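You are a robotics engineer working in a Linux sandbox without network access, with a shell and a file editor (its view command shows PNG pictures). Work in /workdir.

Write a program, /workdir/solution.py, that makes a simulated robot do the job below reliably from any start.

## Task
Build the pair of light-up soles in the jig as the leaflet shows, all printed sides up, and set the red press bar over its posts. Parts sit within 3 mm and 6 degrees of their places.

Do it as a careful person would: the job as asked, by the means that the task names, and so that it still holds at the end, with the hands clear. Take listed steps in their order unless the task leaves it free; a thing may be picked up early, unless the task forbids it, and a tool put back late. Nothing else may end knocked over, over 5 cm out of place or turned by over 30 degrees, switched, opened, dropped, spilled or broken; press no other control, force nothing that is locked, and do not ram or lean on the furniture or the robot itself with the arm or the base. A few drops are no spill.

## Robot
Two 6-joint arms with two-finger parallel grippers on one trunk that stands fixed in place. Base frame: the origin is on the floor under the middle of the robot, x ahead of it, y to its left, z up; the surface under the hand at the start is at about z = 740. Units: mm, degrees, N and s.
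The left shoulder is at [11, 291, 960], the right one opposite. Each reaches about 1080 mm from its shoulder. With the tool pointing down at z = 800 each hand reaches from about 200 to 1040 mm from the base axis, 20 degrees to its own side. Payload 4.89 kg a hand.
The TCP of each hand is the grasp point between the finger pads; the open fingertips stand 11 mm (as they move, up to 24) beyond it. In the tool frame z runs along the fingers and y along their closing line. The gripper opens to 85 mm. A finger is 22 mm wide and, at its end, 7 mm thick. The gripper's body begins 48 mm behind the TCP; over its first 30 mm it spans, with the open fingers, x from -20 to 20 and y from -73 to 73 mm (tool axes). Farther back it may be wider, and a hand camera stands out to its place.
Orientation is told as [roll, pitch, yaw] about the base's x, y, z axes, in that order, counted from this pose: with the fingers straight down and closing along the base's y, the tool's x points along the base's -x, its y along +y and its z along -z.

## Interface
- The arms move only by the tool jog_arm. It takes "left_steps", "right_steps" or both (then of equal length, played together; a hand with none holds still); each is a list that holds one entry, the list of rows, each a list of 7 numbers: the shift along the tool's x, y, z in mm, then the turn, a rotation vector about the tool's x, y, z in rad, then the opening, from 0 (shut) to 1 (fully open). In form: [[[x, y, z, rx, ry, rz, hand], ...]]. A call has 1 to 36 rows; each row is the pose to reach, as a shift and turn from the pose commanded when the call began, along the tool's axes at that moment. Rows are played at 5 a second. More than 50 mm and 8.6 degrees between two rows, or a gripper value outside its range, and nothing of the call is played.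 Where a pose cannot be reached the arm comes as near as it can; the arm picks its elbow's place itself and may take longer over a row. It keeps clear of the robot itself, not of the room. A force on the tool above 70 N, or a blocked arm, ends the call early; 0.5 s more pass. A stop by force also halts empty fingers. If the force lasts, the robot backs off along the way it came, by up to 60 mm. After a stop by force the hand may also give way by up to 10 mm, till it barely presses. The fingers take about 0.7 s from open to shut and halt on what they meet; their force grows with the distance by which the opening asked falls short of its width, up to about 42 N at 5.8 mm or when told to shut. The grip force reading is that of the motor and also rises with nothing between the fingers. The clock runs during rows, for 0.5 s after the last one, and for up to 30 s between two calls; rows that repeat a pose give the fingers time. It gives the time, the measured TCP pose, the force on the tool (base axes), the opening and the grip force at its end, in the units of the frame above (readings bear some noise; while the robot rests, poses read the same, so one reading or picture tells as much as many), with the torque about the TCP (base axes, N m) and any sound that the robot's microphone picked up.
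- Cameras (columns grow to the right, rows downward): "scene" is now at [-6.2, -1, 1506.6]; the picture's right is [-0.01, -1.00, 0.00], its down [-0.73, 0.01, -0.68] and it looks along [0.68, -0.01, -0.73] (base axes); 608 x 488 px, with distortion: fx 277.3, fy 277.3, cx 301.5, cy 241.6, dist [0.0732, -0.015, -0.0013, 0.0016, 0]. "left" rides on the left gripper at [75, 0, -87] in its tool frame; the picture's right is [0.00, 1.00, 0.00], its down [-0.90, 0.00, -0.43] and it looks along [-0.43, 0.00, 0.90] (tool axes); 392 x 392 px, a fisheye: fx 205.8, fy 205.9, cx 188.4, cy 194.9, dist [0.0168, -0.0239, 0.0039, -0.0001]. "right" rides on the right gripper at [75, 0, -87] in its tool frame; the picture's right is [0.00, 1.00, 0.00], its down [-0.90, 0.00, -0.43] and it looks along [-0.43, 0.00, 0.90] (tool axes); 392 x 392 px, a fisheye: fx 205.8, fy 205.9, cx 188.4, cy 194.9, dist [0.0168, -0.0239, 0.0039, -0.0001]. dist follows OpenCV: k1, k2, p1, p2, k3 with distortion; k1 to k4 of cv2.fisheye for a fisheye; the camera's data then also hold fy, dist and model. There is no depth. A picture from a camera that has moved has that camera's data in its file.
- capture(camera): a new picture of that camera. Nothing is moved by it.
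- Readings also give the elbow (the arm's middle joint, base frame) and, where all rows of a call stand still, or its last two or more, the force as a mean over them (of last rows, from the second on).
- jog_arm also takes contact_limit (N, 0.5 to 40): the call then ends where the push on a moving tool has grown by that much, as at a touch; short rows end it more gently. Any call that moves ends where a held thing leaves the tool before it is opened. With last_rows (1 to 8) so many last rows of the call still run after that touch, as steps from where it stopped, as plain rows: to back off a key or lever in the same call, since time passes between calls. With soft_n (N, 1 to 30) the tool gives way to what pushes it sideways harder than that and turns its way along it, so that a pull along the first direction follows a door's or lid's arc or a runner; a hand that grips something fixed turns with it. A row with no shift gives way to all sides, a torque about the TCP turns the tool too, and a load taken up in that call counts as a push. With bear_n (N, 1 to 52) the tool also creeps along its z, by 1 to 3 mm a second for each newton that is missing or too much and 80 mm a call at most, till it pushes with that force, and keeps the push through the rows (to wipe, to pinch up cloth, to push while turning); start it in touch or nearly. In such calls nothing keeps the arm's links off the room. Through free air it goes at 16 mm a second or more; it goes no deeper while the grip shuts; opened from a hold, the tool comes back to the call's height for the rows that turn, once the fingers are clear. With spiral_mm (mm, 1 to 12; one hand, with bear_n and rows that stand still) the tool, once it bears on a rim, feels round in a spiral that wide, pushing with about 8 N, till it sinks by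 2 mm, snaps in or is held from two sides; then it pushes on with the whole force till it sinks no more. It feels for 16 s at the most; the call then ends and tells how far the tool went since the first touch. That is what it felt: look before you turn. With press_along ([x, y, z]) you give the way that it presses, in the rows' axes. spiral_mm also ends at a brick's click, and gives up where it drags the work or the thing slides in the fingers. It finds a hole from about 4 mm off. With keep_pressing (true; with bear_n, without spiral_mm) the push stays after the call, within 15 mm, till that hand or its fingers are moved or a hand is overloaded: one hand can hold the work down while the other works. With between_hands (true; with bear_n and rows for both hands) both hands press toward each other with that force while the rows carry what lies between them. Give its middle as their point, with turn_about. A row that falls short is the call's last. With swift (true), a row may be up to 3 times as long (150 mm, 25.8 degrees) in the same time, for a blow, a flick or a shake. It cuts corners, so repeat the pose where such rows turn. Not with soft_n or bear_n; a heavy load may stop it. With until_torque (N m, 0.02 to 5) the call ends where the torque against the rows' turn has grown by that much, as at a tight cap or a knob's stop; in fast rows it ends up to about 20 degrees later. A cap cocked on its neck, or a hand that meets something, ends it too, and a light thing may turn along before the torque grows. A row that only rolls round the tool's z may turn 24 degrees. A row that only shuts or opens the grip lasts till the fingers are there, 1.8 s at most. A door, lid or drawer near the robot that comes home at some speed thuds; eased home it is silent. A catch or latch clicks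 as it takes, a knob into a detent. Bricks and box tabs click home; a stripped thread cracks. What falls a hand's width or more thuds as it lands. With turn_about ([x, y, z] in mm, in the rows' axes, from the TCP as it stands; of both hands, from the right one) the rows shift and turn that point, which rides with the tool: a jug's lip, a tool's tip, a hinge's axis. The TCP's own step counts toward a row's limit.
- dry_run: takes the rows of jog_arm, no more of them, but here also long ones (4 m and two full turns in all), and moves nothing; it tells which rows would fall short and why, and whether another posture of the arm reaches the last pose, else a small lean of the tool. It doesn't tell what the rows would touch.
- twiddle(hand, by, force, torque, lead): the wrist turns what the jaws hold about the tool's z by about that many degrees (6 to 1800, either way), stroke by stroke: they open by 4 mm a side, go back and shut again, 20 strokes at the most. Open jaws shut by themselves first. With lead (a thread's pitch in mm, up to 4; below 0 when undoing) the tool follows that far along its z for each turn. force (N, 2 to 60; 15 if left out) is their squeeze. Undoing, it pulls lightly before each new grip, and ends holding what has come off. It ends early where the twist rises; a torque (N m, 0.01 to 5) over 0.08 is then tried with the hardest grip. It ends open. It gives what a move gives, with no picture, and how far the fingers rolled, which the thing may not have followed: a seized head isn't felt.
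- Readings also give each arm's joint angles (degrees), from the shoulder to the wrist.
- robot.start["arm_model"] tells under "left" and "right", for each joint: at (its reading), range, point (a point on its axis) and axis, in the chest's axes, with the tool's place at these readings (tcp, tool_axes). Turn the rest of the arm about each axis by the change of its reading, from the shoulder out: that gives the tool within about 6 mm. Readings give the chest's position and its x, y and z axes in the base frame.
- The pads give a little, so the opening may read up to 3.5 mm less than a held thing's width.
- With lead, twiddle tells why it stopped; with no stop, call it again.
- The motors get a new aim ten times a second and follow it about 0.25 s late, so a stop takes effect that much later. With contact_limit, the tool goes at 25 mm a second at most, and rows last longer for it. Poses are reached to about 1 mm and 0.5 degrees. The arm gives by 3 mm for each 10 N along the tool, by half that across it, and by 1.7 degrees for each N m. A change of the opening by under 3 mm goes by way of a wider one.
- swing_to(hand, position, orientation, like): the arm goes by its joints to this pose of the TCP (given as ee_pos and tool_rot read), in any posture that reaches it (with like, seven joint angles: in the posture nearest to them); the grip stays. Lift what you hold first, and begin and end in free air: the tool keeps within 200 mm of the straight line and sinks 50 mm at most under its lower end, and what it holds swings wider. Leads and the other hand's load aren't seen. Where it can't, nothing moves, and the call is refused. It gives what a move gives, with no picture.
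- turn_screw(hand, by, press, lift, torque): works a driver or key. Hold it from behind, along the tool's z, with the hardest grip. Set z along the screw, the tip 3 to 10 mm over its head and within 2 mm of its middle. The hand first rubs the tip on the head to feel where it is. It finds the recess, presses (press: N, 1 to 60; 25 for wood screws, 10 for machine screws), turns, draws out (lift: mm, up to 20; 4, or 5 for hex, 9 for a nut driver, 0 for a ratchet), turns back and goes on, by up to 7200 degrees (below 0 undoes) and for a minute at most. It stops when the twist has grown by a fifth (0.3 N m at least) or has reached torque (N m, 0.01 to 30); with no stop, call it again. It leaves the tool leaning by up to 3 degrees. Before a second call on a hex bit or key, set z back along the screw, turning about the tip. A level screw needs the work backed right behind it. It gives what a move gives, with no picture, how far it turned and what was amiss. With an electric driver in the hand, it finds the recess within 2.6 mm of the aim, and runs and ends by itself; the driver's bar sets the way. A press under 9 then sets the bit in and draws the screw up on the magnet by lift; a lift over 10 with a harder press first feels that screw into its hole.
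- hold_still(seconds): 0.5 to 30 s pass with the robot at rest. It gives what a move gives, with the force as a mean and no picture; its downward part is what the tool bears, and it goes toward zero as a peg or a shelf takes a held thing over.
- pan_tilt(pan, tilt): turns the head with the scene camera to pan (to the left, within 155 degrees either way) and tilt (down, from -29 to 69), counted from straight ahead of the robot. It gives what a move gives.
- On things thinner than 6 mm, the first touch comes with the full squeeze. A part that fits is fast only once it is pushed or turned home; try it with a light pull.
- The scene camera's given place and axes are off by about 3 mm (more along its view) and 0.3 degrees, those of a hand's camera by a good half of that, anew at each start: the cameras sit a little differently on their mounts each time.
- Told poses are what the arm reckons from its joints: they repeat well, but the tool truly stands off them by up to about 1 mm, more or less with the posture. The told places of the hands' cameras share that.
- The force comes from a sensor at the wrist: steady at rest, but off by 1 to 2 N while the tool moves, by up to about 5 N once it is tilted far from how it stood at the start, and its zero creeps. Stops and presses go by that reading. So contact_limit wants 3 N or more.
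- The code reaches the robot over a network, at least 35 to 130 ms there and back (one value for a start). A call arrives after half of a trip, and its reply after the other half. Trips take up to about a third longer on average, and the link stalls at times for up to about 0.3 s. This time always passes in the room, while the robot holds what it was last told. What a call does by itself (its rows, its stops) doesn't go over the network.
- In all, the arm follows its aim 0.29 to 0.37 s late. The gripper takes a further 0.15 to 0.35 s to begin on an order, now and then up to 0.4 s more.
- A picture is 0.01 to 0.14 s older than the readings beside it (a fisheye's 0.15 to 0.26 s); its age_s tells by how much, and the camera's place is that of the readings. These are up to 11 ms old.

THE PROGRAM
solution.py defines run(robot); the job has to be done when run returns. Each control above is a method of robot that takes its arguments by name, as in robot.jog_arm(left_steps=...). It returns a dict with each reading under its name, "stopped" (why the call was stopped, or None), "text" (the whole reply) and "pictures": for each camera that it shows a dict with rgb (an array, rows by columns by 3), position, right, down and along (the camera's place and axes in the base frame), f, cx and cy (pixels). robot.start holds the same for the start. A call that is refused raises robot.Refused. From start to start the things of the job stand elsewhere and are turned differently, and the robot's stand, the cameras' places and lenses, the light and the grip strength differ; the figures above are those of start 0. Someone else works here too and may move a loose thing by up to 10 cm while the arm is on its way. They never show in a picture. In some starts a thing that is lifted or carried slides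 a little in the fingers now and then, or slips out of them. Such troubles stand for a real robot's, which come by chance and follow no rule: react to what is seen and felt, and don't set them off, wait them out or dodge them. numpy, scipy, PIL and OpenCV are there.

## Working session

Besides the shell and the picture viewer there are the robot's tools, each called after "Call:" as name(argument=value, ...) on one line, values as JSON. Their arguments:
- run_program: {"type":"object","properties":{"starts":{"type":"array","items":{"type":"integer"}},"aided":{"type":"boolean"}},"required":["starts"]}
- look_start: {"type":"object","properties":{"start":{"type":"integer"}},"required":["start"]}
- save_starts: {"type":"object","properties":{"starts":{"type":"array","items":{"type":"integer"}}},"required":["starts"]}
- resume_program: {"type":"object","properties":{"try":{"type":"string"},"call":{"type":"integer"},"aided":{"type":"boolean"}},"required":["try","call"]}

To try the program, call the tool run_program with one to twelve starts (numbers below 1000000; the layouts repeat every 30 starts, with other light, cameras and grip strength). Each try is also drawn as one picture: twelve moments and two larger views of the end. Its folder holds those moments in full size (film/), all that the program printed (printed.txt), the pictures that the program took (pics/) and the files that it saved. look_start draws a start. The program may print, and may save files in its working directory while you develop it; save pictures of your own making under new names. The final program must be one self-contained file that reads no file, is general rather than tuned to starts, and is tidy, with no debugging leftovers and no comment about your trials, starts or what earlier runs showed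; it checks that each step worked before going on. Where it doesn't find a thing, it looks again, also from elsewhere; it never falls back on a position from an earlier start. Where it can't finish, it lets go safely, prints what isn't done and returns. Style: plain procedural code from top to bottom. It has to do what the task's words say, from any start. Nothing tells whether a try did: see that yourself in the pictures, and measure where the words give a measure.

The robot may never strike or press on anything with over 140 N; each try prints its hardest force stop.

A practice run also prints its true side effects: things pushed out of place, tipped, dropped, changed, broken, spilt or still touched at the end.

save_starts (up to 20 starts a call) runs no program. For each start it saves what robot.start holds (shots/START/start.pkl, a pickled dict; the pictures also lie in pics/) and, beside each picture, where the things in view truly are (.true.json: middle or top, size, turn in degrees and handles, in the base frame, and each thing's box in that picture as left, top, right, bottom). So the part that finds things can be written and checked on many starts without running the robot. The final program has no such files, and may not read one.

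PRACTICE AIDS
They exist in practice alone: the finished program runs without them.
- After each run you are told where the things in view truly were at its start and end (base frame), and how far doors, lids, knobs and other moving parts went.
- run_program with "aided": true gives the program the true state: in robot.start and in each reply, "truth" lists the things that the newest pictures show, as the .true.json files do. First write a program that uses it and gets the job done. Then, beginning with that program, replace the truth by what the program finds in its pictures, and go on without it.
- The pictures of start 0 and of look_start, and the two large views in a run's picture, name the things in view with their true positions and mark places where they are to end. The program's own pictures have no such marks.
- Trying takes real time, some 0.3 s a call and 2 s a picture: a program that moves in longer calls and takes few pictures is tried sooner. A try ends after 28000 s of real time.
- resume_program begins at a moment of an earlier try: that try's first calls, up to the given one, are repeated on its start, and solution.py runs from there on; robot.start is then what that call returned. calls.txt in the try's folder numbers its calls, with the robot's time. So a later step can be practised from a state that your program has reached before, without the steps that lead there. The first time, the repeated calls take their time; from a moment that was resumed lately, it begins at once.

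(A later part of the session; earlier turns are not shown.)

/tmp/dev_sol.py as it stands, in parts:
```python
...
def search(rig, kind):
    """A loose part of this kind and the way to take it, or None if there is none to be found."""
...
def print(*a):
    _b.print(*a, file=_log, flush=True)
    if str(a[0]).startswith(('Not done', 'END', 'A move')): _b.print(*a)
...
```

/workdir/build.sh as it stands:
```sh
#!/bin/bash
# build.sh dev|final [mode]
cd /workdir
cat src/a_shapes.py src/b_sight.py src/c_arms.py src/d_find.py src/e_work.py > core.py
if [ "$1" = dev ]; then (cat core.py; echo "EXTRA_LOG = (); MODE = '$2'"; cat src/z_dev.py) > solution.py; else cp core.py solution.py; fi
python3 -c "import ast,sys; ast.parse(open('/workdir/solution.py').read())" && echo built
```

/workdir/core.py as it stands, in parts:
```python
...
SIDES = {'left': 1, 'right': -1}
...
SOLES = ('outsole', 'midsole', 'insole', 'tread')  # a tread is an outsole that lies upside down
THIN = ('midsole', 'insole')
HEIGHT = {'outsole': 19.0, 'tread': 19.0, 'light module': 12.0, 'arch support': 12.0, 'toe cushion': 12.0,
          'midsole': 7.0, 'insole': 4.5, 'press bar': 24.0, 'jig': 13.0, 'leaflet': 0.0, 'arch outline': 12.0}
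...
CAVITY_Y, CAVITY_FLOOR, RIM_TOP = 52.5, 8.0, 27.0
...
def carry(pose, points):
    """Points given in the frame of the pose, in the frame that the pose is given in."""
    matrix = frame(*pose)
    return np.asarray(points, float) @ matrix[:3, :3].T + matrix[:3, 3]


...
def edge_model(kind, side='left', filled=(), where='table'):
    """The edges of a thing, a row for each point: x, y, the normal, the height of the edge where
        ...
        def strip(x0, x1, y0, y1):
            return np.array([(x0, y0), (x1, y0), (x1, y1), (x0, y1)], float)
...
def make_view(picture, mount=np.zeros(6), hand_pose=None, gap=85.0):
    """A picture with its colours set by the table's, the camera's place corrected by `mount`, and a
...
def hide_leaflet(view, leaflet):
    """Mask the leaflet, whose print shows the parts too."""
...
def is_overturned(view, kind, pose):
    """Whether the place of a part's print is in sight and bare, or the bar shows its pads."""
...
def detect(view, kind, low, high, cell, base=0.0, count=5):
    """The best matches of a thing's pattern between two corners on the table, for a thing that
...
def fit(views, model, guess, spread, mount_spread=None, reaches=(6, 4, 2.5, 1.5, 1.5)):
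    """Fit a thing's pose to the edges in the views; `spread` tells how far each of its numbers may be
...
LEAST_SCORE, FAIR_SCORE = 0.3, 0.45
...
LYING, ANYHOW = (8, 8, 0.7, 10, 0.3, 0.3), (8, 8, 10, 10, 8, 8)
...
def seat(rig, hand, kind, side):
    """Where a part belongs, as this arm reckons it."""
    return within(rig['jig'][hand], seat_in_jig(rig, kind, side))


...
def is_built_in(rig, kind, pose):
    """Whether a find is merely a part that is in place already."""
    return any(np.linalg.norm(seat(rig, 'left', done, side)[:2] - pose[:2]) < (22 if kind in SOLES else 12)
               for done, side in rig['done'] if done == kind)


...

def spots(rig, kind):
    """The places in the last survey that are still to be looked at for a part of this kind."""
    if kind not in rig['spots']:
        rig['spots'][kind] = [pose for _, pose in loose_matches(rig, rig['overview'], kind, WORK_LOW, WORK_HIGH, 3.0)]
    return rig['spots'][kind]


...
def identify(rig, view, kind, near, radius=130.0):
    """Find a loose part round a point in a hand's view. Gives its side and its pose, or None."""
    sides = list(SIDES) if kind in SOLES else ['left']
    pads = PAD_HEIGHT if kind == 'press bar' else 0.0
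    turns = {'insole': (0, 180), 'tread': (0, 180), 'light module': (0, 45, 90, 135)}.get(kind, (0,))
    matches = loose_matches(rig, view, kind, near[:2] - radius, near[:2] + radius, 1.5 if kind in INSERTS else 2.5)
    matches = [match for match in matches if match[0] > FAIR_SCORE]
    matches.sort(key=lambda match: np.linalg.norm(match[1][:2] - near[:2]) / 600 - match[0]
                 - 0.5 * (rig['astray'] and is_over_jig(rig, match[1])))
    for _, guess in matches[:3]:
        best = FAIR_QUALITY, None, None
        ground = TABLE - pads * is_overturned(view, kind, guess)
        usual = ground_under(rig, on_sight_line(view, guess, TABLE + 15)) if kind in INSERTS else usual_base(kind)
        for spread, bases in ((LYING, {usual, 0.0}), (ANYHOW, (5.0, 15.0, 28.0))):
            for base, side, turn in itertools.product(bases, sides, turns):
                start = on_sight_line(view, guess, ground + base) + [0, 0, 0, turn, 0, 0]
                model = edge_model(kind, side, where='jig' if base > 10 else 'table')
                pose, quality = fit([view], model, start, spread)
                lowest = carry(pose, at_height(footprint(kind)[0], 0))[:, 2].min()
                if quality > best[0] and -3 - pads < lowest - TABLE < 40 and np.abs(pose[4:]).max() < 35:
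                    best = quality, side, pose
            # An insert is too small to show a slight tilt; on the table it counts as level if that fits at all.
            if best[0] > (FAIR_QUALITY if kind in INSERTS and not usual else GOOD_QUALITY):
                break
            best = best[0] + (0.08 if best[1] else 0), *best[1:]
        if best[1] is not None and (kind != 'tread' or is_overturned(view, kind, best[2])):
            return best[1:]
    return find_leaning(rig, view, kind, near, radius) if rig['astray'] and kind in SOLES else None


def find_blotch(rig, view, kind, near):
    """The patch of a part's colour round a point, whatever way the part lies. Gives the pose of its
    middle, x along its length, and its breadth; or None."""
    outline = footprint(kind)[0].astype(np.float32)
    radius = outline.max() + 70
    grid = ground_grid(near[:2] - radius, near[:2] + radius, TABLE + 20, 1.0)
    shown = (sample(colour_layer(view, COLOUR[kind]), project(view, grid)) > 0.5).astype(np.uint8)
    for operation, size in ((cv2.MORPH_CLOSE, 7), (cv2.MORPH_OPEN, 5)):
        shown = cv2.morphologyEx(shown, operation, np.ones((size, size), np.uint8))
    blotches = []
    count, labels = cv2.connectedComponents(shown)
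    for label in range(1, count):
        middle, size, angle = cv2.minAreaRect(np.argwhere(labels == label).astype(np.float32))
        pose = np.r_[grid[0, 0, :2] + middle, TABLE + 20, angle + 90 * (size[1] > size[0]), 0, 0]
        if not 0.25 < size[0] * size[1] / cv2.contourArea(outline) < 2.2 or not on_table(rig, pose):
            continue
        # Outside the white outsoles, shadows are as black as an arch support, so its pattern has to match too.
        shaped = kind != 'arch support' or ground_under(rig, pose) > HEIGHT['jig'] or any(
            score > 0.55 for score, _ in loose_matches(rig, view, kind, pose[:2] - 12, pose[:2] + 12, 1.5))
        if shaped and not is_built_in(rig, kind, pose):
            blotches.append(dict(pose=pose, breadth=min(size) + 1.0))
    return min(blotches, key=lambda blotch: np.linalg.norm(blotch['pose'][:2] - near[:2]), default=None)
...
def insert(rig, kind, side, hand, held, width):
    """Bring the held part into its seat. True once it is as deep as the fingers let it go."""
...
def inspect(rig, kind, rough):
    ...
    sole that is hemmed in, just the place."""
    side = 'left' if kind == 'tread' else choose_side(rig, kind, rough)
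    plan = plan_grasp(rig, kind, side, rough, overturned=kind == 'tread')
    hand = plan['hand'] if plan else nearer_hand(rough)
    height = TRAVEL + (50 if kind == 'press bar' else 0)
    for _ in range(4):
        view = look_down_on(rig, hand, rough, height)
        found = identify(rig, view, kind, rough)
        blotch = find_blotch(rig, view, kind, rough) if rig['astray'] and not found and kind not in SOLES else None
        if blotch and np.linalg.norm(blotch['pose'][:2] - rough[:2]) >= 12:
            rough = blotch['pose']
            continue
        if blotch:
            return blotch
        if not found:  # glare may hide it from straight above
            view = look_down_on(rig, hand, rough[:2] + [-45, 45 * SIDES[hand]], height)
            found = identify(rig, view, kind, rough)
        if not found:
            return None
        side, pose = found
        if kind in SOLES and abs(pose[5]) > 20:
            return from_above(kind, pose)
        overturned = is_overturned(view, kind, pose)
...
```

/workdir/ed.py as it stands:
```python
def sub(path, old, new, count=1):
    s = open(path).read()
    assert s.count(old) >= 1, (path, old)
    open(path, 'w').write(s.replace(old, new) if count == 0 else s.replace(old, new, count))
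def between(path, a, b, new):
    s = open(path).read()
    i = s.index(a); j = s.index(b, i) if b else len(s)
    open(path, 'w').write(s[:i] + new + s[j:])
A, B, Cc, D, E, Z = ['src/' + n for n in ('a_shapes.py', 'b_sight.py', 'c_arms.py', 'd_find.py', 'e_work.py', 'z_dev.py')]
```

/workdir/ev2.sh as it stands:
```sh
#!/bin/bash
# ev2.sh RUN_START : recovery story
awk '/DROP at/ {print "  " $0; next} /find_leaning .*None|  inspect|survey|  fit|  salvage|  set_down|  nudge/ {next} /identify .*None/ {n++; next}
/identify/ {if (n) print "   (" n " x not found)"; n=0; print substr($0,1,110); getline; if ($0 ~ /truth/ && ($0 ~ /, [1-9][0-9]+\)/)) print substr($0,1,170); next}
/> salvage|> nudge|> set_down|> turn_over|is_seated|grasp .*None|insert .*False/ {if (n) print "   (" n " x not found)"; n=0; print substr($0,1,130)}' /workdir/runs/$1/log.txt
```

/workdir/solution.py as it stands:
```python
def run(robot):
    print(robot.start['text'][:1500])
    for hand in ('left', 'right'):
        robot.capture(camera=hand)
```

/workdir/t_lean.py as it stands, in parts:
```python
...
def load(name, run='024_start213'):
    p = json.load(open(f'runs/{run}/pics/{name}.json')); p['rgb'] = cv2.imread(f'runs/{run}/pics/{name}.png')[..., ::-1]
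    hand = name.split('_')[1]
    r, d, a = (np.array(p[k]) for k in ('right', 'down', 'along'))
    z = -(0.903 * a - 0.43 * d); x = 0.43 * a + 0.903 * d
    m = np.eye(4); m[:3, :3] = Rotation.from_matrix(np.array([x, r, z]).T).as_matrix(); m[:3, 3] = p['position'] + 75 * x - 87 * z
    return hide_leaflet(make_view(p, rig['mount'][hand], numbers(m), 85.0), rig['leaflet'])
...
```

```bash
cd /workdir && ls runs/024_start213/pics | grep png | head -40 | tr '\n' ' '; cat pm.py; cat runs/026_start213/calls.txt | sed -n 55,135p | tr '\n' ';'
```

```text
000_left.png 000_right.png 000_scene.png 006_scene.png 008_left.png 012_left.png 015_left.png 025_right.png 029_right.png 032_right.png 040_right.png 042_right.png 056_right.png 061_left.png 064_left.png 066_scene.png 069_right.png 071_right.png 086_right.png 091_left.png 094_left.png 096_scene.png 098_left.png 101_left.png 114_left.png 116_left.png 118_left.png 120_scene.png 122_left.png 124_left.png 137_left.png 139_left.png 141_left.png 144_scene.png 146_left.png 148_left.png 161_left.png 163_left.png 165_left.png 168_scene.png """pm.py RUN names... : montage of a run's pictures"""
import sys, cv2, numpy as np
ims=[]
for n in sys.argv[2:]:
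    im=cv2.imread(f'runs/{sys.argv[1]}/pics/{n}.png')
    if 'scene' in n: im=cv2.resize(im[180:320,180:440],(392,211),interpolation=cv2.INTER_CUBIC); im=np.vstack([im,np.zeros((181,392,3),np.uint8)])
    cv2.putText(im,n,(5,20),0,0.6,(0,255,255),2); ims.append(im)
while len(ims)%4: ims.append(np.zeros_like(ims[0]))
cv2.imwrite('v/m.png',np.vstack([np.hstack(ims[i:i+4]) for i in range(0,len(ims),4)]))
55 105.4 s jog_arm;56 105.5 s capture;57 106.5 s jog_arm;58 108.9 s jog_arm;59 111.0 s jog_arm;60 112.4 s jog_arm;61 115.1 s jog_arm;62 116.3 s hold_still;63 118.6 s jog_arm;64 120.3 s jog_arm;65 121.3 s jog_arm;66 122.2 s swing_to;67 124.2 s jog_arm;68 124.3 s capture;69 128.9 s jog_arm;70 129.9 s swing_to;71 133.8 s jog_arm;72 134.0 s capture;73 136.3 s jog_arm;74 136.4 s capture;75 139.9 s jog_arm;76 140.1 s capture;77 144.8 s jog_arm;78 144.9 s capture;79 147.7 s jog_arm;80 147.8 s capture;81 148.8 s jog_arm;82 151.2 s jog_arm;83 153.3 s jog_arm;84 154.7 s jog_arm;85 157.3 s jog_arm;86 158.5 s hold_still;87 160.8 s jog_arm;88 162.6 s jog_arm;89 163.5 s swing_to;90 166.1 s jog_arm;91 166.2 s capture;92 168.1 s jog_arm;93 168.2 s capture;94 170.5 s jog_arm;95 170.7 s capture;96 174.2 s jog_arm;97 174.3 s capture;98 179.1 s jog_arm;99 179.2 s capture;100 181.8 s jog_arm;101 181.9 s capture;102 182.9 s jog_arm;103 185.2 s jog_arm;104 187.6 s jog_arm;105 188.9 s jog_arm;106 191.7 s jog_arm;107 192.9 s hold_still;108 195.2 s jog_arm;109 196.9 s jog_arm;110 197.9 s swing_to;111 200.2 s jog_arm;112 200.3 s capture;113 202.3 s jog_arm;114 202.4 s capture;115 204.7 s jog_arm;116 204.8 s capture;117 208.3 s jog_arm;118 208.5 s capture;119 213.6 s jog_arm;120 213.8 s capture;121 216.2 s jog_arm;122 216.4 s capture;123 217.4 s jog_arm;124 219.8 s jog_arm;125 221.9 s jog_arm;126 223.3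 s jog_arm;127 227.8 s jog_arm;128 228.9 s hold_still;129 231.1 s jog_arm;130 232.8 s jog_arm;131 233.8 s swing_to;132 237.9 s jog_arm;133 238.0 s capture;134 239.2 s hold_still;135 240.2 s swing_to;
```

Call:
resume_program(try="024_start213", call=86)

```text
start 213: the program ran to its end; ended at 158 s after 2 calls; force stops 0; side effects: none; picture: runs/032_start213/film.png
truly, at the start (base frame, mm): left outsole middle [556.0, -99.0, 749.0], turned -90.0 degrees; light module middle [794.0, 212.0, 746.0], turned -88.0 degrees; arch support middle [735.0, 94.0, 746.0], turned 21.0 degrees; toe cushion middle [828.0, -303.0, 746.0], turned -17.0 degrees; left midsole middle [660.0, 454.0, 759.0], turned -60.0 degrees; left insole middle [549.0, -302.0, 758.0], turned -85.0 degrees; right outsole middle [585.0, 306.0, 749.0], turned 106.0 degrees; light module middle [726.0, 289.0, 746.0], turned -100.0 degrees; arch support middle [798.0, 106.0, 746.0], turned -1.0 degrees; toe cushion middle [520.0, -421.0, 746.0], turned 142.0 degrees; right midsole middle [538.0, -210.0, 759.0], turned -82.0 degrees; right insole middle [611.0, 533.0, 758.0], turned -57.0 degrees; press bar middle [759.0, -97.0, 752.0], turned 91.0 degrees; leaflet middle [943.0, 138.0, 873.0], turned -90.0 degrees; wooden rest middle [540.0, -256.0, 748.0], turned -83.0 degrees; wooden rest middle [633.0, 492.0, 748.0], turned -58.0 degrees
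truly, at the end (base frame, mm): left outsole middle [615.0, 153.0, 757.0], turned -90.0 degrees; light module middle [794.0, 212.0, 746.0], turned -88.0 degrees; arch support middle [735.0, 94.0, 746.0], turned 21.0 degrees; toe cushion middle [828.0, -303.0, 746.0], turned -17.0 degrees; left midsole middle [660.0, 454.0, 759.0], turned -60.0 degrees; left insole middle [549.0, -302.0, 758.0], turned -85.0 degrees; right outsole middle [587.0, 306.0, 749.0], turned 107.0 degrees; light module middle [726.0, 289.0, 746.0], turned -100.0 degrees; arch support middle [798.0, 106.0, 746.0], turned -1.0 degrees; toe cushion middle [520.0, -421.0, 746.0], turned 142.0 degrees; right midsole middle [538.0, -210.0, 759.0], turned -82.0 degrees; right insole middle [611.0, 533.0, 758.0], turned -57.0 degrees; press bar middle [759.0, -97.0, 752.0], turned 91.0 degrees; wooden rest middle [633.0, 492.0, 748.0], turned -58.0 degrees; leaflet middle [943.0, 138.0, 873.0], turned -90.0 degrees; wooden rest middle [540.0, -256.0, 748.0], turned -83.0 degrees
t: 157.5
left_ee_pos: [611.7, 313.9, 815.1]
left_tool_rot: [-0.1, -0.1, 16.7]
left_contact_force: [0.2, -0.2, 0.2]
left_mean force: [0.26, -0.16, -0.12]
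left_wrist_torque: [0.03, 0.04, 0.03]
left_finger_gap: 51.9
left_finger_force: 0.1
left_joint angles: [-3.0, 25.0, 0.0, 112.4, 137.5, 89.9, 13.7]
left_elbow: [239.1, 421.9, 1345.1]
right_ee_pos: [429.7, -559.9, 1020.0]
right_tool_rot: [0.0, 0.0, 0.0]
right_contact_force: [0.1, -0.5, 0.2]
right_mean force: [0.04, -0.14, 0.09]
right_wrist_torque: [0.08, 0.0, 0.0]
right_finger_gap: 85.3
right_finger_force: 0.0
right_joint angles: [-40.5, -14.2, 0.0, 120.5, 106.4, 90.0, -40.5]
right_elbow: [-15.0, -347.0, 1372.0]
chest position: [0.1, -0.0, 959.8]
chest axes: [[1.0, 0.0, 0.0], [0.0, 1.0, 0.0], [0.0, 0.0, 1.0]]
head pan, tilt: [8.1, 46.1]
```

```bash
cd /workdir && cp /tmp/dev_sol.py solution.py && python3 - <<'EOF'
import glob, re, os
n_ins = {}; n_slip = {}
for d in sorted(glob.glob('runs/0*')):
    f = d + '/log.txt'
    if not os.path.exists(f): f = d + '/printed.txt'
    if not os.path.exists(f): continue
    L = open(f).read().split('\n'); kind = None; dropped = False; jig = None; pick = None; t0 = None
    for i, l in enumerate(L):
        m = re.search(r'calibrate \[left\] -> True \(([-\d.]+) ([-\d.]+)', l)
        if m: jig = float(m.group(1)), float(m.group(2))
        m = re.search(r'move \w+  ok \(([-\d.]+) ([-\d.]+)', l)
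        if m: pick = float(m.group(1)), float(m.group(2))
        m = re.match(r'\[(\d+)s c\d+\] > (insert|set_down|turn_over|salvage|inspect) \[ (?:left |right )?([a-z ]+?) (left|right|\()', l)
        if m:
            kind = m.group(2), m.group(3); dropped = False
            if m.group(2) == 'insert': n_ins[m.group(3)] = n_ins.get(m.group(3), 0) + 1
        if 'DROP at' in l: dropped = True
        if 'left the tool' in l and l.lstrip().startswith('left the tool') and not dropped and kind and kind[0] != 'salvage':
            m = re.search(r'STOP \(([-\d.]+) ([-\d.]+) ([-\d.]+).*gap ([\d.]+)', L[i + 1])
            if m and jig:
                x, y, z, g = map(float, m.groups())
                print(d[5:], kind, f'rel jig {x - jig[0]:.0f} {y - jig[1]:.0f} z {z - 740:.0f} gap {g}; from pick {((x-pick[0])**2+(y-pick[1])**2)**.5:.0f}')
print(n_ins)
EOF
for s in 210 211 212 213 214 215 216 217 218 219; do echo -n "$s: "; grep hold_still runs/024_start$s/calls.txt | awk 'NR>1 {printf "%s@%s ", $1, $2}'; echo; done
```

```text
020_start120 ('insert', 'arch support') rel jig -9 -52 z 60 gap 2.0; from pick 3
020_start121 ('insert', 'toe cushion') rel jig 83 -19 z 106 gap 26.8; from pick 438
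020_start122 ('insert', 'arch support') rel jig -12 51 z 57 gap 1.6; from pick 4
020_start122 ('insert', 'arch support') rel jig -11 49 z 52 gap 1.6; from pick 3
020_start122 ('insert', 'arch support') rel jig -12 50 z 62 gap 1.6; from pick 4
020_start123 ('insert', 'light module') rel jig -10 88 z 105 gap 15.1; from pick 158
020_start123 ('set_down', 'press bar') rel jig 341 -424 z 104 gap 28.1; from pick 19
020_start124 ('insert', 'outsole') rel jig -72 -141 z 106 gap 66.1; from pick 42
020_start124 ('inspect', 'insole') rel jig -109 444 z 44 gap 44.5; from pick 401
020_start125 ('insert', 'toe cushion') rel jig 39 -54 z 56 gap 2.0; from pick 1
020_start129 ('insert', 'light module') rel jig -53 -52 z 69 gap 14.7; from pick 252
020_start129 ('set_down', 'light module') rel jig -8 0 z 105 gap 24.4; from pick 22
020_start129 ('insert', 'arch support') rel jig -9 -52 z 69 gap 9.2; from pick 345
020_start129 ('set_down', 'toe cushion') rel jig 169 -209 z 105 gap 26.8; from pick 179
020_start129 ('insert', 'insole') rel jig 60 -53 z 53 gap 2.0; from pick 93
025_start213 ('insert', 'outsole') rel jig -55 -74 z 106 gap 51.9; from pick 128
027_start131 ('insert', 'outsole') rel jig -27 52 z 70 gap 51.2; from pick 224
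027_start131 ('insert', 'midsole') rel jig -28 52 z 67 gap 43.7; from pick 108
027_start132 ('inspect', 'insole') rel jig -10 -119 z 68 gap 42.8; from pick 10
027_start135 ('set_down', 'midsole') rel jig -79 53 z 103 gap 0.0; from pick 9
027_start136 ('insert', 'outsole') rel jig -28 -53 z 68 gap 51.6; from pick 177
028_start130 ('set_down', 'midsole') rel jig 255 450 z 50 gap 0.0; from pick 588
028_start131 ('inspect', 'outsole') rel jig -64 -70 z 55 gap 51.2; from pick 1
028_start134 ('insert', 'insole') rel jig 61 54 z 54 gap 2.0; from pick 23
028_start135 ('set_down', 'outsole') rel jig 165 441 z 84 gap 0.0; from pick 582
028_start135 ('insert', 'outsole') rel jig -29 -53 z 52 gap 51.7; from pick 276
028_start135 ('insert', 'insole') rel jig 37 -53 z 77 gap 57.6; from pick 215
028_start135 ('insert', 'insole') rel jig -62 51 z 53 gap 2.0; from pick 33
{'outsole': 308, 'light module': 260, 'arch support': 223, 'toe cushion': 204, 'midsole': 195, 'insole': 181, 'press bar': 97}
210: 253@426.2 
211: 
212: 
213: 39@73.7 62@116.3 86@158.5 107@192.9 128@228.9 
214: 298@575.6 
215: 300@516.7 
216: 
217: 297@527.7 
218: 
219: 328@567.8 
```

```bash
cd /workdir && cat > /tmp/e3.py <<'EOF'
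import sys; sys.path.insert(0, '/workdir')
from ed import *
sub(D, '''def spots(rig, kind):''', '''def stacked_matches(rig, view, kind):
    """Matches of a sole's pattern just beside one that is built in, on which a fallen one may lie."""
    seats = [seat(rig, 'left', kind, side) for side in SIDES if kind in SOLES and (kind, side) in rig['done']]
    matches = []
    for place, shift in itertools.product(seats, np.array([(0, 38), (0, -38), (38, 0), (-38, 0)])):
        middle, half = place[:2] + shift, 54 - np.abs(shift)
        matches += detect(view, kind, middle - half, middle + half, 2.5, RIM_TOP, count=1)
    return sorted((match for match in matches if match[0] > FAIR_SCORE), key=lambda match: -match[0])


def spots(rig, kind):''')
sub(D, "    for _, guess in matches[:3]:\n", "    for _, guess in matches[:3] + (stacked_matches(rig, view, kind) if rig['astray'] else []):\n")
sub(D, """        if best[1] is not None and (kind != 'tread' or is_overturned(view, kind, best[2])):
""", """        if best[1] is not None and not is_built_in(rig, kind, best[2]) \\
                and (kind != 'tread' or is_overturned(view, kind, best[2])):
""")
EOF
python3 /tmp/e3.py && ./build.sh dev drop_post && cat > t_stack.py <<'EOF'
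import pickle, glob, re, sys, ast, numpy as np, cv2
from core import *
import core
from multiprocessing import Pool
cv2.setNumThreads(1)
np.set_printoptions(precision=0, suppress=True, linewidth=200)
def cases():
    for d in sorted(glob.glob('runs/02[78]_*')):
        L = open(d + '/log.txt').read().split('\n')
        rigs = sorted(glob.glob(d + '/rig*.pkl'), key=lambda f: int(re.search(r'rig(\d+)', f).group(1)))
        for f in rigs:
            rig, (kind, rough), n = pickle.load(open(f, 'rb'))
            if kind in SOLES and any(k == kind for k, s in rig['done']) and np.abs(rough[:2] - rig['jig']['left'][:2]).max() < 170:
                call = int(re.search(r'rig(\d+)', f).group(1))
                i = next(i for i, l in enumerate(L) if f' c{call}] > inspect' in l)
                t = next((l for l in L[i:] if l.lstrip().startswith('truth')), None)
                yield d, f, n + 1, ast.literal_eval(t.split('truth')[1].strip()) if t else []
def work(c):
    d, f, n, truth = c
    rig, (kind, rough), _ = pickle.load(open(f, 'rb')); rig['astray'] = True
    p, a, k = pickle.load(open(f'{d}/view{n}.pkl', 'rb')); view = hide_leaflet(make_view(p, *a, **k), rig['leaflet'])
    core.find_leaning = lambda *a: None
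    keep = core.stacked_matches
    core.stacked_matches = lambda *a: []
    old = identify(rig, view, kind, rough)
    core.stacked_matches = keep
    new = identify(rig, view, kind, rough) if old is None else old
    S = stacked_matches(rig, view, kind)
    err = lambda r: None if r is None else round(min([np.linalg.norm(carry(r[1], [0, 0, HEIGHT[kind] / 2]) - t[1]) for t in truth] or [999]))
    return d[5:], n, kind, err(old), err(new), new, [round(s, 2) for s, _ in S], truth
if __name__ == '__main__':
    C = list(cases()); print(len(C))
    with Pool(2) as P: R = P.map(work, C, 1)
    print('found before', sum(r[3] is not None for r in R), 'bad', sum(r[3] is not None and r[3] > 8 for r in R))
    for r in R:
        if r[3] is None and r[4] is not None or r[0] == '028_start130' and r[2] == 'insole' or (r[3] or 0) > 8: print(*r[:7], [t[1] for t in r[7]])
EOF
time python3 t_stack.py
```

```text
built
233
found before 26 bad 0
028_start130 56 insole None None None [0.56, 0.46] [[615.0, 202.0, 766.0], [601.0, 233.0, 770.0]]
028_start130 59 insole None None None [0.54, 0.48] [[615.0, 202.0, 766.0], [601.0, 233.0, 770.0]]
028_start130 61 insole None 1 ('right', array([600., 233., 769.,   0.,  -2., -24.])) [0.59, 0.52] [[615.0, 202.0, 766.0], [601.0, 233.0, 770.0]]
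028_start130 63 insole None None None [0.59, 0.5] [[615.0, 202.0, 766.0], [608.0, 227.0, 771.0]]
028_start130 66 insole None None None [0.5, 0.48] [[615.0, 202.0, 766.0], [608.0, 227.0, 771.0]]
028_start130 68 insole None None None [0.57, 0.51] [[615.0, 202.0, 766.0], [608.0, 227.0, 771.0]]
028_start130 72 insole None 1 ('right', array([607., 228., 769.,   1.,   0.,  -3.])) [0.58, 0.52] [[615.0, 202.0, 766.0], [608.0, 227.0, 771.0]]
028_start130 74 insole None 2 ('right', array([608., 228., 768.,   0.,  -0.,  -0.])) [0.59, 0.45] [[615.0, 202.0, 766.0], [608.0, 227.0, 771.0]]
028_start130 76 insole None None None [0.63, 0.46] [[615.0, 202.0, 766.0], [608.0, 227.0, 771.0]]
028_start130 78 insole None None None [0.56, 0.48, 0.46] [[615.0, 202.0, 766.0], [608.0, 227.0, 771.0]]
028_start130 80 insole None None None [0.69, 0.6, 0.46] [[615.0, 202.0, 766.0], [608.0, 227.0, 771.0]]
028_start130 82 insole None 38 ('right', array([633., 229., 740.,  -2.,   0.,   0.])) [0.48, 0.48] [[615.0, 202.0, 766.0], [608.0, 227.0, 771.0]]
028_start130 85 insole None None None [0.53, 0.53] [[615.0, 202.0, 766.0], [608.0, 227.0, 771.0]]
028_start130 87 insole None 1 ('right', array([607., 228., 769.,   0.,   0.,  -2.])) [0.58, 0.51] [[615.0, 202.0, 766.0], [608.0, 227.0, 771.0]]
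028_start130 89 insole None None None [0.6, 0.52] [[615.0, 202.0, 766.0], [608.0, 227.0, 771.0]]
028_start130 92 insole None None None [0.56, 0.53] [[615.0, 202.0, 766.0], [608.0, 227.0, 771.0]]
028_start130 94 insole None None None [0.47] [[615.0, 202.0, 766.0], [608.0, 227.0, 771.0]]
028_start130 101 insole None 1 ('right', array([608., 228., 769.,   0.,   0.,   1.])) [0.54, 0.53] [[615.0, 202.0, 766.0], [608.0, 227.0, 771.0]]
028_start130 103 insole None 1 ('right', array([607., 228., 768.,   0.,  -1.,  -0.])) [0.58, 0.51] [[615.0, 202.0, 766.0], [608.0, 227.0, 771.0]]
028_start130 105 insole None None None [] [[615.0, 202.0, 766.0], [608.0, 227.0, 771.0]]
028_start130 108 insole None 1 ('right', array([608., 228., 769.,   0.,  -0.,  -1.])) [0.53, 0.53] [[615.0, 202.0, 766.0], [608.0, 227.0, 771.0]]
028_start130 110 insole None None None [0.51, 0.47] [[615.0, 202.0, 766.0], [608.0, 227.0, 771.0]]
028_start134 111 insole None 1 ('right', array([721., 208., 761.,   3.,   1., -19.])) [0.58, 0.58, 0.53] [[665.0, 152.0, 766.0], [720.0, 209.0, 763.0]]
real	4m14.903s
user	8m9.661s
sys	0m3.210s
```

```bash
cd /workdir && cat > t_stack2.py <<'EOF'
import pickle, glob, re, sys, numpy as np
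from core import *
import core
np.set_printoptions(precision=1, suppress=True, linewidth=200)
d = 'runs/028_start130'
rig, (kind, rough), n = pickle.load(open(d + '/rig286.pkl', 'rb')); rig['astray'] = True
for n in (63, 66, 68, 76, 78, 80, 82, 85, 89, 92):
    p, a, k = pickle.load(open(f'{d}/view{n}.pkl', 'rb')); view = hide_leaflet(make_view(p, *a, **k), rig['leaflet'])
    S = stacked_matches(rig, view, kind)
    out = []
    for s, g in S:
        for reaches in ((6, 4, 2.5, 1.5, 1.5), (10, 8, 6, 4, 2.5, 1.5, 1.5)):
            r = max((fit([view], edge_model(kind, side), g + [0, 0, 0, t, 0, 0], ANYHOW, reaches=reaches) for side in SIDES for t in (0, 180)), key=lambda r: r[1])
            out.append(f'{r[0][:4]} {r[1]:.2f}')
        out.append(f'<- {g[:4]}\n     ')
    print(n, view['camera'][:3, 3], '\n     ', *out)
EOF
python3 t_stack2.py; python3 - <<'EOF'
import pickle, cv2, numpy as np
ims = [np.asarray(pickle.load(open(f'/workdir/runs/028_start130/view{n}.pkl', 'rb'))[0]['rgb'])[..., ::-1] for n in (63, 66, 72)]
cv2.imwrite('/workdir/v/m.png', np.hstack(ims))
EOF
```

```text
63 [618.  214.8 931.6] 
      [ 585.9  222.9  783.4 -180.4] 0.24 [ 581.9  227.   780.3 -182.5] 0.28 <- [ 605.7  227.5  767.  -168. ]
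      [605.6 206.  764.9 163.3] 0.14 [617.5 207.7 779.9 358.2] 0.27 <- [590.7 209.  767.  168. ]
     
66 [676.5 238.9 930.6] 
      [660.3 213.3 782.4 171.5] 0.08 [618.5 203.5 765.8   6. ] 0.44 <- [636.7 204.  767.    0. ]
      [ 654.9  235.7  772.8 -156.4] 0.16 [ 664.4  235.9  785.  -160.3] 0.18 <- [ 633.2  230.   767.  -156. ]
     
68 [569.2 246.  930.9] 
      [600.5 222.7 764.4  11.4] 0.28 [598.1 224.4 765.1  11.3] 0.29 <- [ 605.7  225.   767.  -168. ]
      [587.6 213.9 775.8 358.6] 0.21 [595.4 211.3 777.5 354.4] 0.27 <- [590.7 209.  767.  168. ]
     
76 [635.4 250.9 930.8] 
      [604.1 209.3 776.2   7.9] 0.23 [603.5 216.5 787.5  14. ] 0.32 <- [ 610.7  225.   767.  -162. ]
      [595.5 215.5 794.9  14.6] 0.23 [589.5 213.6 794.6  20.2] 0.27 <- [ 590.7  224.   767.  -162. ]
     
78 [635.1  50.9 930.7] 
      [620.5 198.5 738.   27.8] 0.00 [666.4 176.6 755.4 209. ] 0.07 <- [641.7 194.  767.   36. ]
      [667.  218.8 756.8  46. ] 0.09 [674.2 201.9 777.4  55.6] 0.33 <- [ 668.2  225.   767.  -132. ]
      [654.7 188.9 784.1  38.8] 0.15 [613.8 177.7 805.7  14.9] 0.68 <- [625.7 179.  767.   36. ]
     
80 [570.1 300.8 930.6] 
      [600.7 224.6 766.7  15.9] 0.33 [ 578.7  228.1  787.5 -157.6] 0.53 <- [ 605.7  225.   767.  -168. ]
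      [599.5 219.1 786.6 162.5] 0.31 [616.2 199.1 767.  358. ] 0.40 <- [590.7 209.  767.  168. ]
      [ 634.9  241.4  784.3 -166.7] 0.19 [ 635.   235.5  775.2 -164.8] 0.19 <- [ 636.7  229.   767.  -156. ]
     
82 [570.7   0.4 931. ] 
      [620.3 201.1 775.    0.8] 0.73 [613.2 198.7 768.7   2.2] 0.97 <- [636.7 189.  767.   12. ]
      [609.3 190.4 776.6   4.9] 0.97 [609.3 190.3 776.7   5. ] 0.97 <- [625.7 179.  767.   24. ]
     
85 [667.3 239.5 930.7] 
      [615.7 200.2 760.    3.4] 0.46 [614.5 199.2 756.9  10.1] 0.26 <- [636.7 204.  767.    0. ]
      [ 635.7  233.7  766.5 -156.6] 0.13 [ 665.4  226.8  760.4 -141.9] 0.20 <- [ 628.2  230.   767.  -156. ]
     
89 [549.5 255.3 930.8] 
      [599.3 223.1 759.9  13.6] 0.29 [608.  229.  772.1   0. ] 0.36 <- [ 605.7  225.   767.  -168. ]
      [590.9 211.4 764.5 360.2] 0.30 [583.2 213.1 774.1 371.7] 0.27 <- [590.7 209.  767.  168. ]
     
92 [659.2 242.9 931.2] 
      [ 624.4  231.7  765.5 -156.3] 0.13 [ 636.4  234.4  780.1 -155.5] 0.00 <- [ 620.7  227.5  767.  -156. ]
      [643.9 205.4 777.2 162.2] 0.12 [616.8 226.2 779.1 358.9] 0.28 <- [636.7 204.  767.  162. ]
     
```

View /workdir/v/m.png

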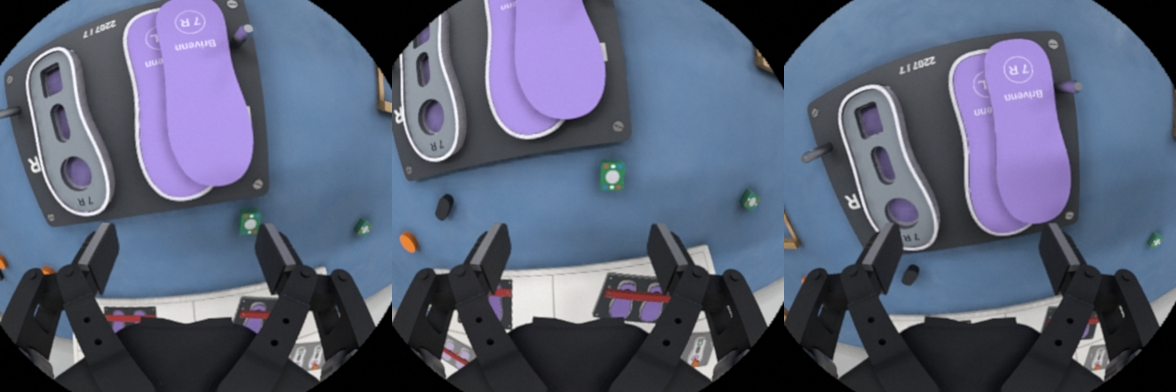

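```bash
cd /workdir && cat > /tmp/e4.py <<'EOF'
import sys; sys.path.insert(0, '/workdir')
from ed import *
sub(D, '''    """Matches of a sole's pattern just beside one that is built in, on which a fallen one may lie."""
''', '''    """Matches of a sole's pattern just beside one that is built in, on which a fallen one may lie. The
    two show as one patch, which leaves the turn in doubt."""
''')
sub(D, '''    return sorted((match for match in matches if match[0] > FAIR_SCORE), key=lambda match: -match[0])
''', '''    score, pose = max(matches, key=lambda match: match[0], default=(0.0, None))
    return [(score, pose + [0, 0, 0, turn, 0, 0]) for turn in (0, -11, 11, -22, 22) if score > FAIR_SCORE]
''')
sub(E, '''        blotch = find_blotch(rig, view, kind, rough) if rig['astray'] and not found and kind not in SOLES else None
''', '''        may_stand = rig['astray'] and kind not in (*THIN, 'tread')
        blotch = find_blotch(rig, view, kind, rough) if may_stand and not found else None
''')
sub(E, '''        if blotch:
            return blotch
''', '''        if blotch and (kind != 'outsole' or blotch['breadth'] < 2 * HEIGHT[kind]):
            return blotch
''')
EOF
python3 /tmp/e4.py && ./build.sh dev drop_post && cat > t_edge.py <<'EOF'
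import pickle, glob, re, sys, numpy as np, cv2
from core import *
np.set_printoptions(precision=0, suppress=True, linewidth=200)
for d in sorted(glob.glob('runs/02[78]_*')):
    rigs = sorted(glob.glob(d + '/rig*.pkl'), key=lambda f: int(re.search(r'rig(\d+)', f).group(1)))
    out = []
    for f in rigs:
        rig, (kind, rough), n = pickle.load(open(f, 'rb'))
        if kind != 'outsole' or not rig['astray']: continue
        p, a, k = pickle.load(open(f'{d}/view{n + 1}.pkl', 'rb')); view = hide_leaflet(make_view(p, *a, **k), rig['leaflet'])
        b = find_blotch(rig, view, kind, rough)
        if b: out.append(f"{n + 1}:{(rough[:2] - rig['jig']['left'][:2])}->{b['pose'][:2] - rig['jig']['left'][:2]} {b['breadth']:.0f}")
    print(d[5:], len(out), '; '.join(out[:14]))
EOF
python3 t_edge.py; (python3 t_stack.py > /tmp/stack.txt 2>&1 &)
```

```text
built
027_start130 7 20:[0. 0.]->[ -1. -49.] 68; 26:[  84. -191.]->[  27. -178.] 75; 31:[   9. -173.]->[  14. -173.] 74; 35:[ 81. -50.]->[ 27. -53.] 79; 46:[ -54. -161.]->[  12. -170.] 73; 50:[  84. -191.]->[  28. -178.] 75; 54:[0. 0.]->[-0. 49.] 67
027_start131 16 11:[ 1. -1.]->[ -1. -49.] 68; 14:[-28. 195.]->[-26. 193.] 74; 17:[0. 0.]->[ -1. -49.] 68; 20:[-61. 186.]->[-57. 188.] 74; 25:[-1. 54.]->[-1. 53.] 67; 28:[ 83. -42.]->[ 28. -53.] 77; 30:[-1. 54.]->[-1. 53.] 67; 38:[-58. -51.]->[ -46. -151.] 26; 40:[ 47. -93.]->[ 7. 36.] 52; 48:[0. 0.]->[-1. 49.] 66; 50:[ 20. 100.]->[ 1. 56.] 69; 52:[  20. -100.]->[ -34. -135.] 44; 54:[-45. 150.]->[-5. 58.] 64; 56:[ -45. -150.]->[ -47. -133.] 60
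027_start132 6 11:[0. 0.]->[-0. 49.] 68; 12:[-226. -289.]->[-211. -331.] 73; 18:[ -8. 180.]->[ -4. 176.] 74; 21:[0. 0.]->[ -1. -49.] 67; 24:[ -5. -54.]->[ -2. -52.] 68; 26:[76. 75.]->[30. 84.] 112
027_start133 3 11:[0. 0.]->[ -1. -50.] 68; 12:[-74.  91.]->[-30.  70.] 89; 18:[  69. -170.]->[  76. -173.] 73
027_start134 7 11:[1. 1.]->[-0. 49.] 68; 14:[-95. 492.]->[-88. 494.] 74; 17:[0. 0.]->[ -0. -49.] 69; 24:[-5. 51.]->[-1. 53.] 68; 27:[-5. 51.]->[-1. 53.] 68; 29:[ 82. -54.]->[ 30. -51.] 80; 37:[-155.  261.]->[-154.  259.] 74
027_start135 7 11:[1. 2.]->[-0. 49.] 68; 13:[-107.  183.]->[-103.  186.] 74; 15:[-104.  184.]->[-44. 219.] 73; 19:[0. 0.]->[-1. 49.] 67; 21:[-32. 204.]->[-93. 327.] 56; 22:[166. 441.]->[197. 454.] 73; 31:[-101. -183.]->[ -94. -183.] 74
027_start136 7 12:[0. 0.]->[ -1. -49.] 69; 15:[140. 292.]->[146. 290.] 73; 18:[0. 0.]->[ -1. -50.] 68; 27:[-4. 55.]->[-2. 52.] 68; 30:[ 83. -41.]->[ 28. -52.] 79; 32:[-61. -50.]->[-4. 46.] 65; 36:[ 206. -441.]->[ 205. -439.] 74
027_start137 4 12:[2. 1.]->[ 0. 49.] 67; 15:[ 91. 180.]->[ 96. 175.] 73; 18:[0. 0.]->[ -1. -49.] 68; 21:[ 67. 150.]->[ 70. 144.] 77
028_start130 3 11:[0. 0.]->[ 0. 49.] 67; 17:[ 54. 196.]->[ 58. 192.] 74; 20:[0. 0.]->[ -1. -49.] 68
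028_start131 15 11:[ 1. -1.]->[-0. 49.] 67; 14:[-36. -73.]->[-25. -69.] 93; 20:[ 1. 51.]->[ 1. 52.] 79; 25:[-28. 195.]->[-23. 198.] 74; 28:[0. 0.]->[ -1. -49.] 67; 31:[83. 54.]->[35. 52.] 78; 33:[ -1. -51.]->[ -1. -52.] 68; 41:[-61.  54.]->[-32. 149.] 25; 46:[83. 54.]->[36. 51.] 78; 49:[83. 54.]->[35. 51.] 78; 51:[ -1. -51.]->[ -1. -53.] 67; 59:[-61.  54.]->[-32. 148.] 25; 67:[0. 0.]->[ -1. -49.] 67; 69:[ 20. 100.]->[-10. 134.] 44
028_start133 3 11:[0. 0.]->[ -1. -49.] 69; 14:[-90. 157.]->[-87. 155.] 76; 19:[  69. -170.]->[  76. -174.] 74
028_start134 15 11:[1. 1.]->[-0. 49.] 69; 17:[-96. 493.]->[-89. 495.] 74; 20:[0. 0.]->[ -1. -49.] 69; 23:[81. 58.]->[32. 53.] 79; 27:[ -6. -53.]->[ -1. -53.] 68; 35:[-63.  52.]->[ -6. -46.] 63; 43:[0. 0.]->[ -1. -49.] 69; 45:[ 20. 100.]->[  1. -33.] 44; 48:[  20. -100.]->[  1. -55.] 68; 52:[ -45. -150.]->[ -3. -57.] 67; 63:[50. 12.]->[22. 56.] 79; 65:[-62.  50.]->[ -5. -46.] 63; 67:[58. 88.]->[ -8. 174.] 53; 70:[46. 10.]->[  4. -49.] 70
028_start135 7 11:[1. 2.]->[ 0. 49.] 68; 13:[-107.  183.]->[-103.  187.] 74; 16:[0. 0.]->[-1. 49.] 67; 19:[-128.  162.]->[-124.  162.] 73; 21:[-125.  162.]->[-178.  185.] 74; 25:[0. 0.]->[-1. 49.] 67; 31:[130. 342.]->[137. 338.] 73
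028_start136 28 12:[0. 0.]->[ -1. -49.] 69; 15:[142. 289.]->[147. 290.] 74; 18:[0. 0.]->[ -2. -49.] 69; 24:[-5. 49.]->[-2. 52.] 67; 27:[ 82. -44.]->[ 28. -52.] 80; 29:[-62. -53.]->[-5. 46.] 65; 37:[-5. 49.]->[-1. 52.] 68; 39:[ 46. -95.]->[24. 35.] 48; 47:[0. 0.]->[-1. 49.] 68; 49:[ 20. 100.]->[ 0. 56.] 69; 51:[  20. -100.]->[ -54. -172.] 29; 53:[-45. 150.]->[-5. 59.] 65; 55:[ -45. -150.]->[ -68. -147.] 23; 66:[-2. 52.]->[-1. 52.] 67
```

```bash
cd /workdir && cat > /tmp/e5.py <<'EOF'
import sys; sys.path.insert(0, '/workdir')
from ed import *
sub(E, '''        if blotch and (kind != 'outsole' or blotch['breadth'] < 2 * HEIGHT[kind]):
''', '''        if blotch:
''')
sub(D, '''        # Outside the white outsoles, shadows''', '''        if kind == 'outsole' and min(size) > 2 * HEIGHT[kind]:  # only one on its edge differs from an empty cavity
            continue
        # Outside the white outsoles, shadows''')
EOF
python3 /tmp/e5.py; sleep 200; cat /tmp/stack.txt; grep -n "> inspect\|is_seated" runs/028_start136/log.txt | sed -n 4,14p | cut -c1-120;  grep -n "> inspect\|is_seated" runs/028_start130/log.txt | grep -A3 "c266\]" | cut -c1-120
```

```text
233
109:[103s c53] > inspect [ outsole (806.76 489.76 740 90 0 0)] {}
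126:[130s c67]   is_seated [left outsole right] -> False 
128:[130s c67] > inspect [ outsole (664.44 200.73 740.53 0.01 0 0)] {}
167:[161s c88]   is_seated [left outsole right] -> True 
169:[161s c88] > inspect [ outsole (659.76 249.76 740 0 0 0)] {}
211:[173s c94] > inspect [ outsole (746.76 156.76 740 -168 0 0)] {}
219:[181s c98] > inspect [ outsole (602.76 147.76 740 -180 0 0)] {}
259:[187s c102] > inspect [ tread (536.76 -188.24 740 -18 0 0)] {}
331:[201s c108] > inspect [ tread (608.76 597.76 740 -18 0 0)] {}
403:[209s c113] > inspect [ tread (590.76 -209.24 740 156 0 0)] {}
475:[218s c118] > inspect [ outsole (659.76 249.76 740 0 0 0)] {}
458:[475s c266]   is_seated [left insole right] -> False 
460:[475s c266] > inspect [ insole (614.35 150.16 740.33 -0.1 0 0)] {}
534:[486s c272] > inspect [ insole (666.66 244.66 756 -78 0 0)] {}
574:[494s c276] > inspect [ insole (558.66 238.66 756 -60 0 0)] {}
623:[515s c286] > inspect [ insole (616.36 214.21 740 0.29 0 0)] {}
```

```bash
cd /workdir && sleep 120; cat /tmp/stack.txt | cut -c1-150; ./build.sh dev resume:028_start136:88
```

```text
233
found before 26 bad 0
028_start130 56 insole None 2 ('right', array([601., 233., 767.,   0.,  -2., -21.])) [0.56, 0.56, 0.56, 0.56, 0.56] [[615.0, 202.0, 766.0], [601.0, 23
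028_start130 59 insole None None None [0.54, 0.54, 0.54, 0.54, 0.54] [[615.0, 202.0, 766.0], [601.0, 233.0, 770.0]]
028_start130 61 insole None 1 ('right', array([600., 233., 769.,   0.,  -2., -24.])) [0.59, 0.59, 0.59, 0.59, 0.59] [[615.0, 202.0, 766.0], [601.0, 23
028_start130 63 insole None 2 ('right', array([608., 229., 769.,   0.,   0.,  -3.])) [0.59, 0.59, 0.59, 0.59, 0.59] [[615.0, 202.0, 766.0], [608.0, 22
028_start130 66 insole None None None [0.5, 0.5, 0.5, 0.5, 0.5] [[615.0, 202.0, 766.0], [608.0, 227.0, 771.0]]
028_start130 68 insole None 1 ('right', array([607., 228., 769.,   0.,  -1.,  -0.])) [0.57, 0.57, 0.57, 0.57, 0.57] [[615.0, 202.0, 766.0], [608.0, 22
028_start130 72 insole None 1 ('right', array([607., 228., 769.,   1.,   0.,  -3.])) [0.58, 0.58, 0.58, 0.58, 0.58] [[615.0, 202.0, 766.0], [608.0, 22
028_start130 74 insole None 2 ('right', array([608., 228., 768.,   0.,  -0.,  -0.])) [0.59, 0.59, 0.59, 0.59, 0.59] [[615.0, 202.0, 766.0], [608.0, 22
028_start130 76 insole None 1 ('right', array([607., 228., 769.,   0.,  -0.,   1.])) [0.63, 0.63, 0.63, 0.63, 0.63] [[615.0, 202.0, 766.0], [608.0, 22
028_start130 78 insole None None None [0.56, 0.56, 0.56, 0.56, 0.56] [[615.0, 202.0, 766.0], [608.0, 227.0, 771.0]]
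028_start130 80 insole None 1 ('right', array([607., 228., 769.,   0.,   0.,   0.])) [0.69, 0.69, 0.69, 0.69, 0.69] [[615.0, 202.0, 766.0], [608.0, 22
028_start130 82 insole None 38 ('right', array([633., 229., 740.,  -2.,   0.,   0.])) [0.48, 0.48, 0.48, 0.48, 0.48] [[615.0, 202.0, 766.0], [608.0, 2
028_start130 85 insole None None None [0.53, 0.53, 0.53, 0.53, 0.53] [[615.0, 202.0, 766.0], [608.0, 227.0, 771.0]]
028_start130 87 insole None 1 ('right', array([607., 228., 769.,   0.,   0.,  -2.])) [0.58, 0.58, 0.58, 0.58, 0.58] [[615.0, 202.0, 766.0], [608.0, 22
028_start130 89 insole None 1 ('right', array([607., 228., 768.,   0.,  -0.,   0.])) [0.6, 0.6, 0.6, 0.6, 0.6] [[615.0, 202.0, 766.0], [608.0, 227.0, 
028_start130 92 insole None 1 ('right', array([607., 228., 768.,   0.,  -1.,   1.])) [0.56, 0.56, 0.56, 0.56, 0.56] [[615.0, 202.0, 766.0], [608.0, 22
028_start130 94 insole None None None [0.47, 0.47, 0.47, 0.47, 0.47] [[615.0, 202.0, 766.0], [608.0, 227.0, 771.0]]
028_start130 101 insole None None None [0.54, 0.54, 0.54, 0.54, 0.54] [[615.0, 202.0, 766.0], [608.0, 227.0, 771.0]]
028_start130 103 insole None 1 ('right', array([607., 228., 768.,   0.,  -1.,  -0.])) [0.58, 0.58, 0.58, 0.58, 0.58] [[615.0, 202.0, 766.0], [608.0, 2
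028_start130 105 insole None None None [] [[615.0, 202.0, 766.0], [608.0, 227.0, 771.0]]
028_start130 108 insole None 1 ('right', array([608., 228., 769.,   0.,  -0.,  -1.])) [0.53, 0.53, 0.53, 0.53, 0.53] [[615.0, 202.0, 766.0], [608.0, 2
028_start130 110 insole None None None [0.51, 0.51, 0.51, 0.51, 0.51] [[615.0, 202.0, 766.0], [608.0, 227.0, 771.0]]
028_start134 111 insole None 1 ('right', array([721., 208., 761.,   3.,   1., -19.])) [0.58, 0.58, 0.58, 0.58, 0.58] [[665.0, 152.0, 766.0], [720.0, 2
built
```

Call:
resume_program(try="028_start136", call=88, aided=true)

```text
start 136: the program ran to its end; ended at 310 s after 71 calls; force stops 0; side effects: none; picture: runs/033_start136/film.png
truly, at the start (base frame, mm): left outsole middle [579.0, 33.0, 749.0], turned -96.0 degrees; light module middle [792.0, 272.0, 746.0], turned -75.0 degrees; arch support middle [790.0, -81.0, 746.0], turned 110.0 degrees; toe cushion middle [787.0, 132.0, 746.0], turned -146.0 degrees; left midsole middle [567.0, 507.0, 759.0], turned -116.0 degrees; left insole middle [532.0, -183.0, 758.0], turned -110.0 degrees; right outsole middle [813.0, 490.0, 749.0], turned 1.0 degrees; light module middle [857.0, 347.0, 746.0], turned -140.0 degrees; arch support middle [707.0, -210.0, 746.0], turned -130.0 degrees; toe cushion middle [989.0, -101.0, 746.0], turned -1.0 degrees; right midsole middle [561.0, -95.0, 759.0], turned -107.0 degrees; right insole middle [605.0, 592.0, 758.0], turned -113.0 degrees; press bar middle [579.0, -358.0, 752.0], turned -28.0 degrees; wooden rest middle [544.0, -138.0, 748.0], turned -108.0 degrees; wooden rest middle [584.0, 551.0, 748.0], turned -114.0 degrees
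truly, at the end (base frame, mm): left outsole middle [665.0, 252.0, 757.0], turned -90.0 degrees; light module middle [792.0, 272.0, 746.0], turned -75.0 degrees; arch support middle [790.0, -81.0, 746.0], turned 110.0 degrees; toe cushion middle [787.0, 132.0, 746.0], turned -146.0 degrees; left midsole middle [567.0, 507.0, 759.0], turned -116.0 degrees; left insole middle [532.0, -183.0, 758.0], turned -110.0 degrees; right outsole middle [665.0, 147.0, 757.0], turned -90.0 degrees; light module middle [857.0, 347.0, 746.0], turned -140.0 degrees; arch support middle [707.0, -210.0, 746.0], turned -130.0 degrees; toe cushion middle [989.0, -101.0, 746.0], turned -1.0 degrees; right midsole middle [561.0, -95.0, 759.0], turned -107.0 degrees; right insole middle [605.0, 592.0, 758.0], turned -113.0 degrees; press bar middle [579.0, -358.0, 752.0], turned -28.0 degrees; leaflet middle [1006.0, 170.0, 873.0], turned -93.0 degrees; wooden rest middle [584.0, 551.0, 748.0], turned -114.0 degrees; wooden rest middle [544.0, -138.0, 748.0], turned -108.0 degrees
END ok outsole
END [310s c71] 2 done; views 23 cpu 43
```

```bash
cd /workdir && ./ev2.sh 033_start136 | head; ./build.sh dev resume:028_start130:266
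```

```text
   (7 x not found)
[200s c17] > salvage [ outsole (586.73 52.93 760 170.31 0 0) 23.17 0.00] {}
[223s c26] > set_down [ left outsole left (586.73 52.93 740 -9.69 0 0) (0 0 -38.75 0 0 0) 17.70 52.00] {}
   (7 x not found)
[279s c52]   identify [outsole] -> [left (646.05 53.27 749.63 12.14 -3.06 12.3)] 
        truth [('left outs', [646.0, 50.0, 758.0], 13.0, 13), ('right out', [665.0, 147.0, 757.0], 0.0, 0)]
[283s c54]   identify [outsole] -> [left (646.14 53.04 749.46 12.26 -3.05 11.68)] 
        truth [('left outs', [646.0, 50.0, 758.0], 13.0, 13), ('right out', [665.0, 147.0, 757.0], 0.0, 0)]
[310s c71]   is_seated [left outsole left] -> True 
built
```

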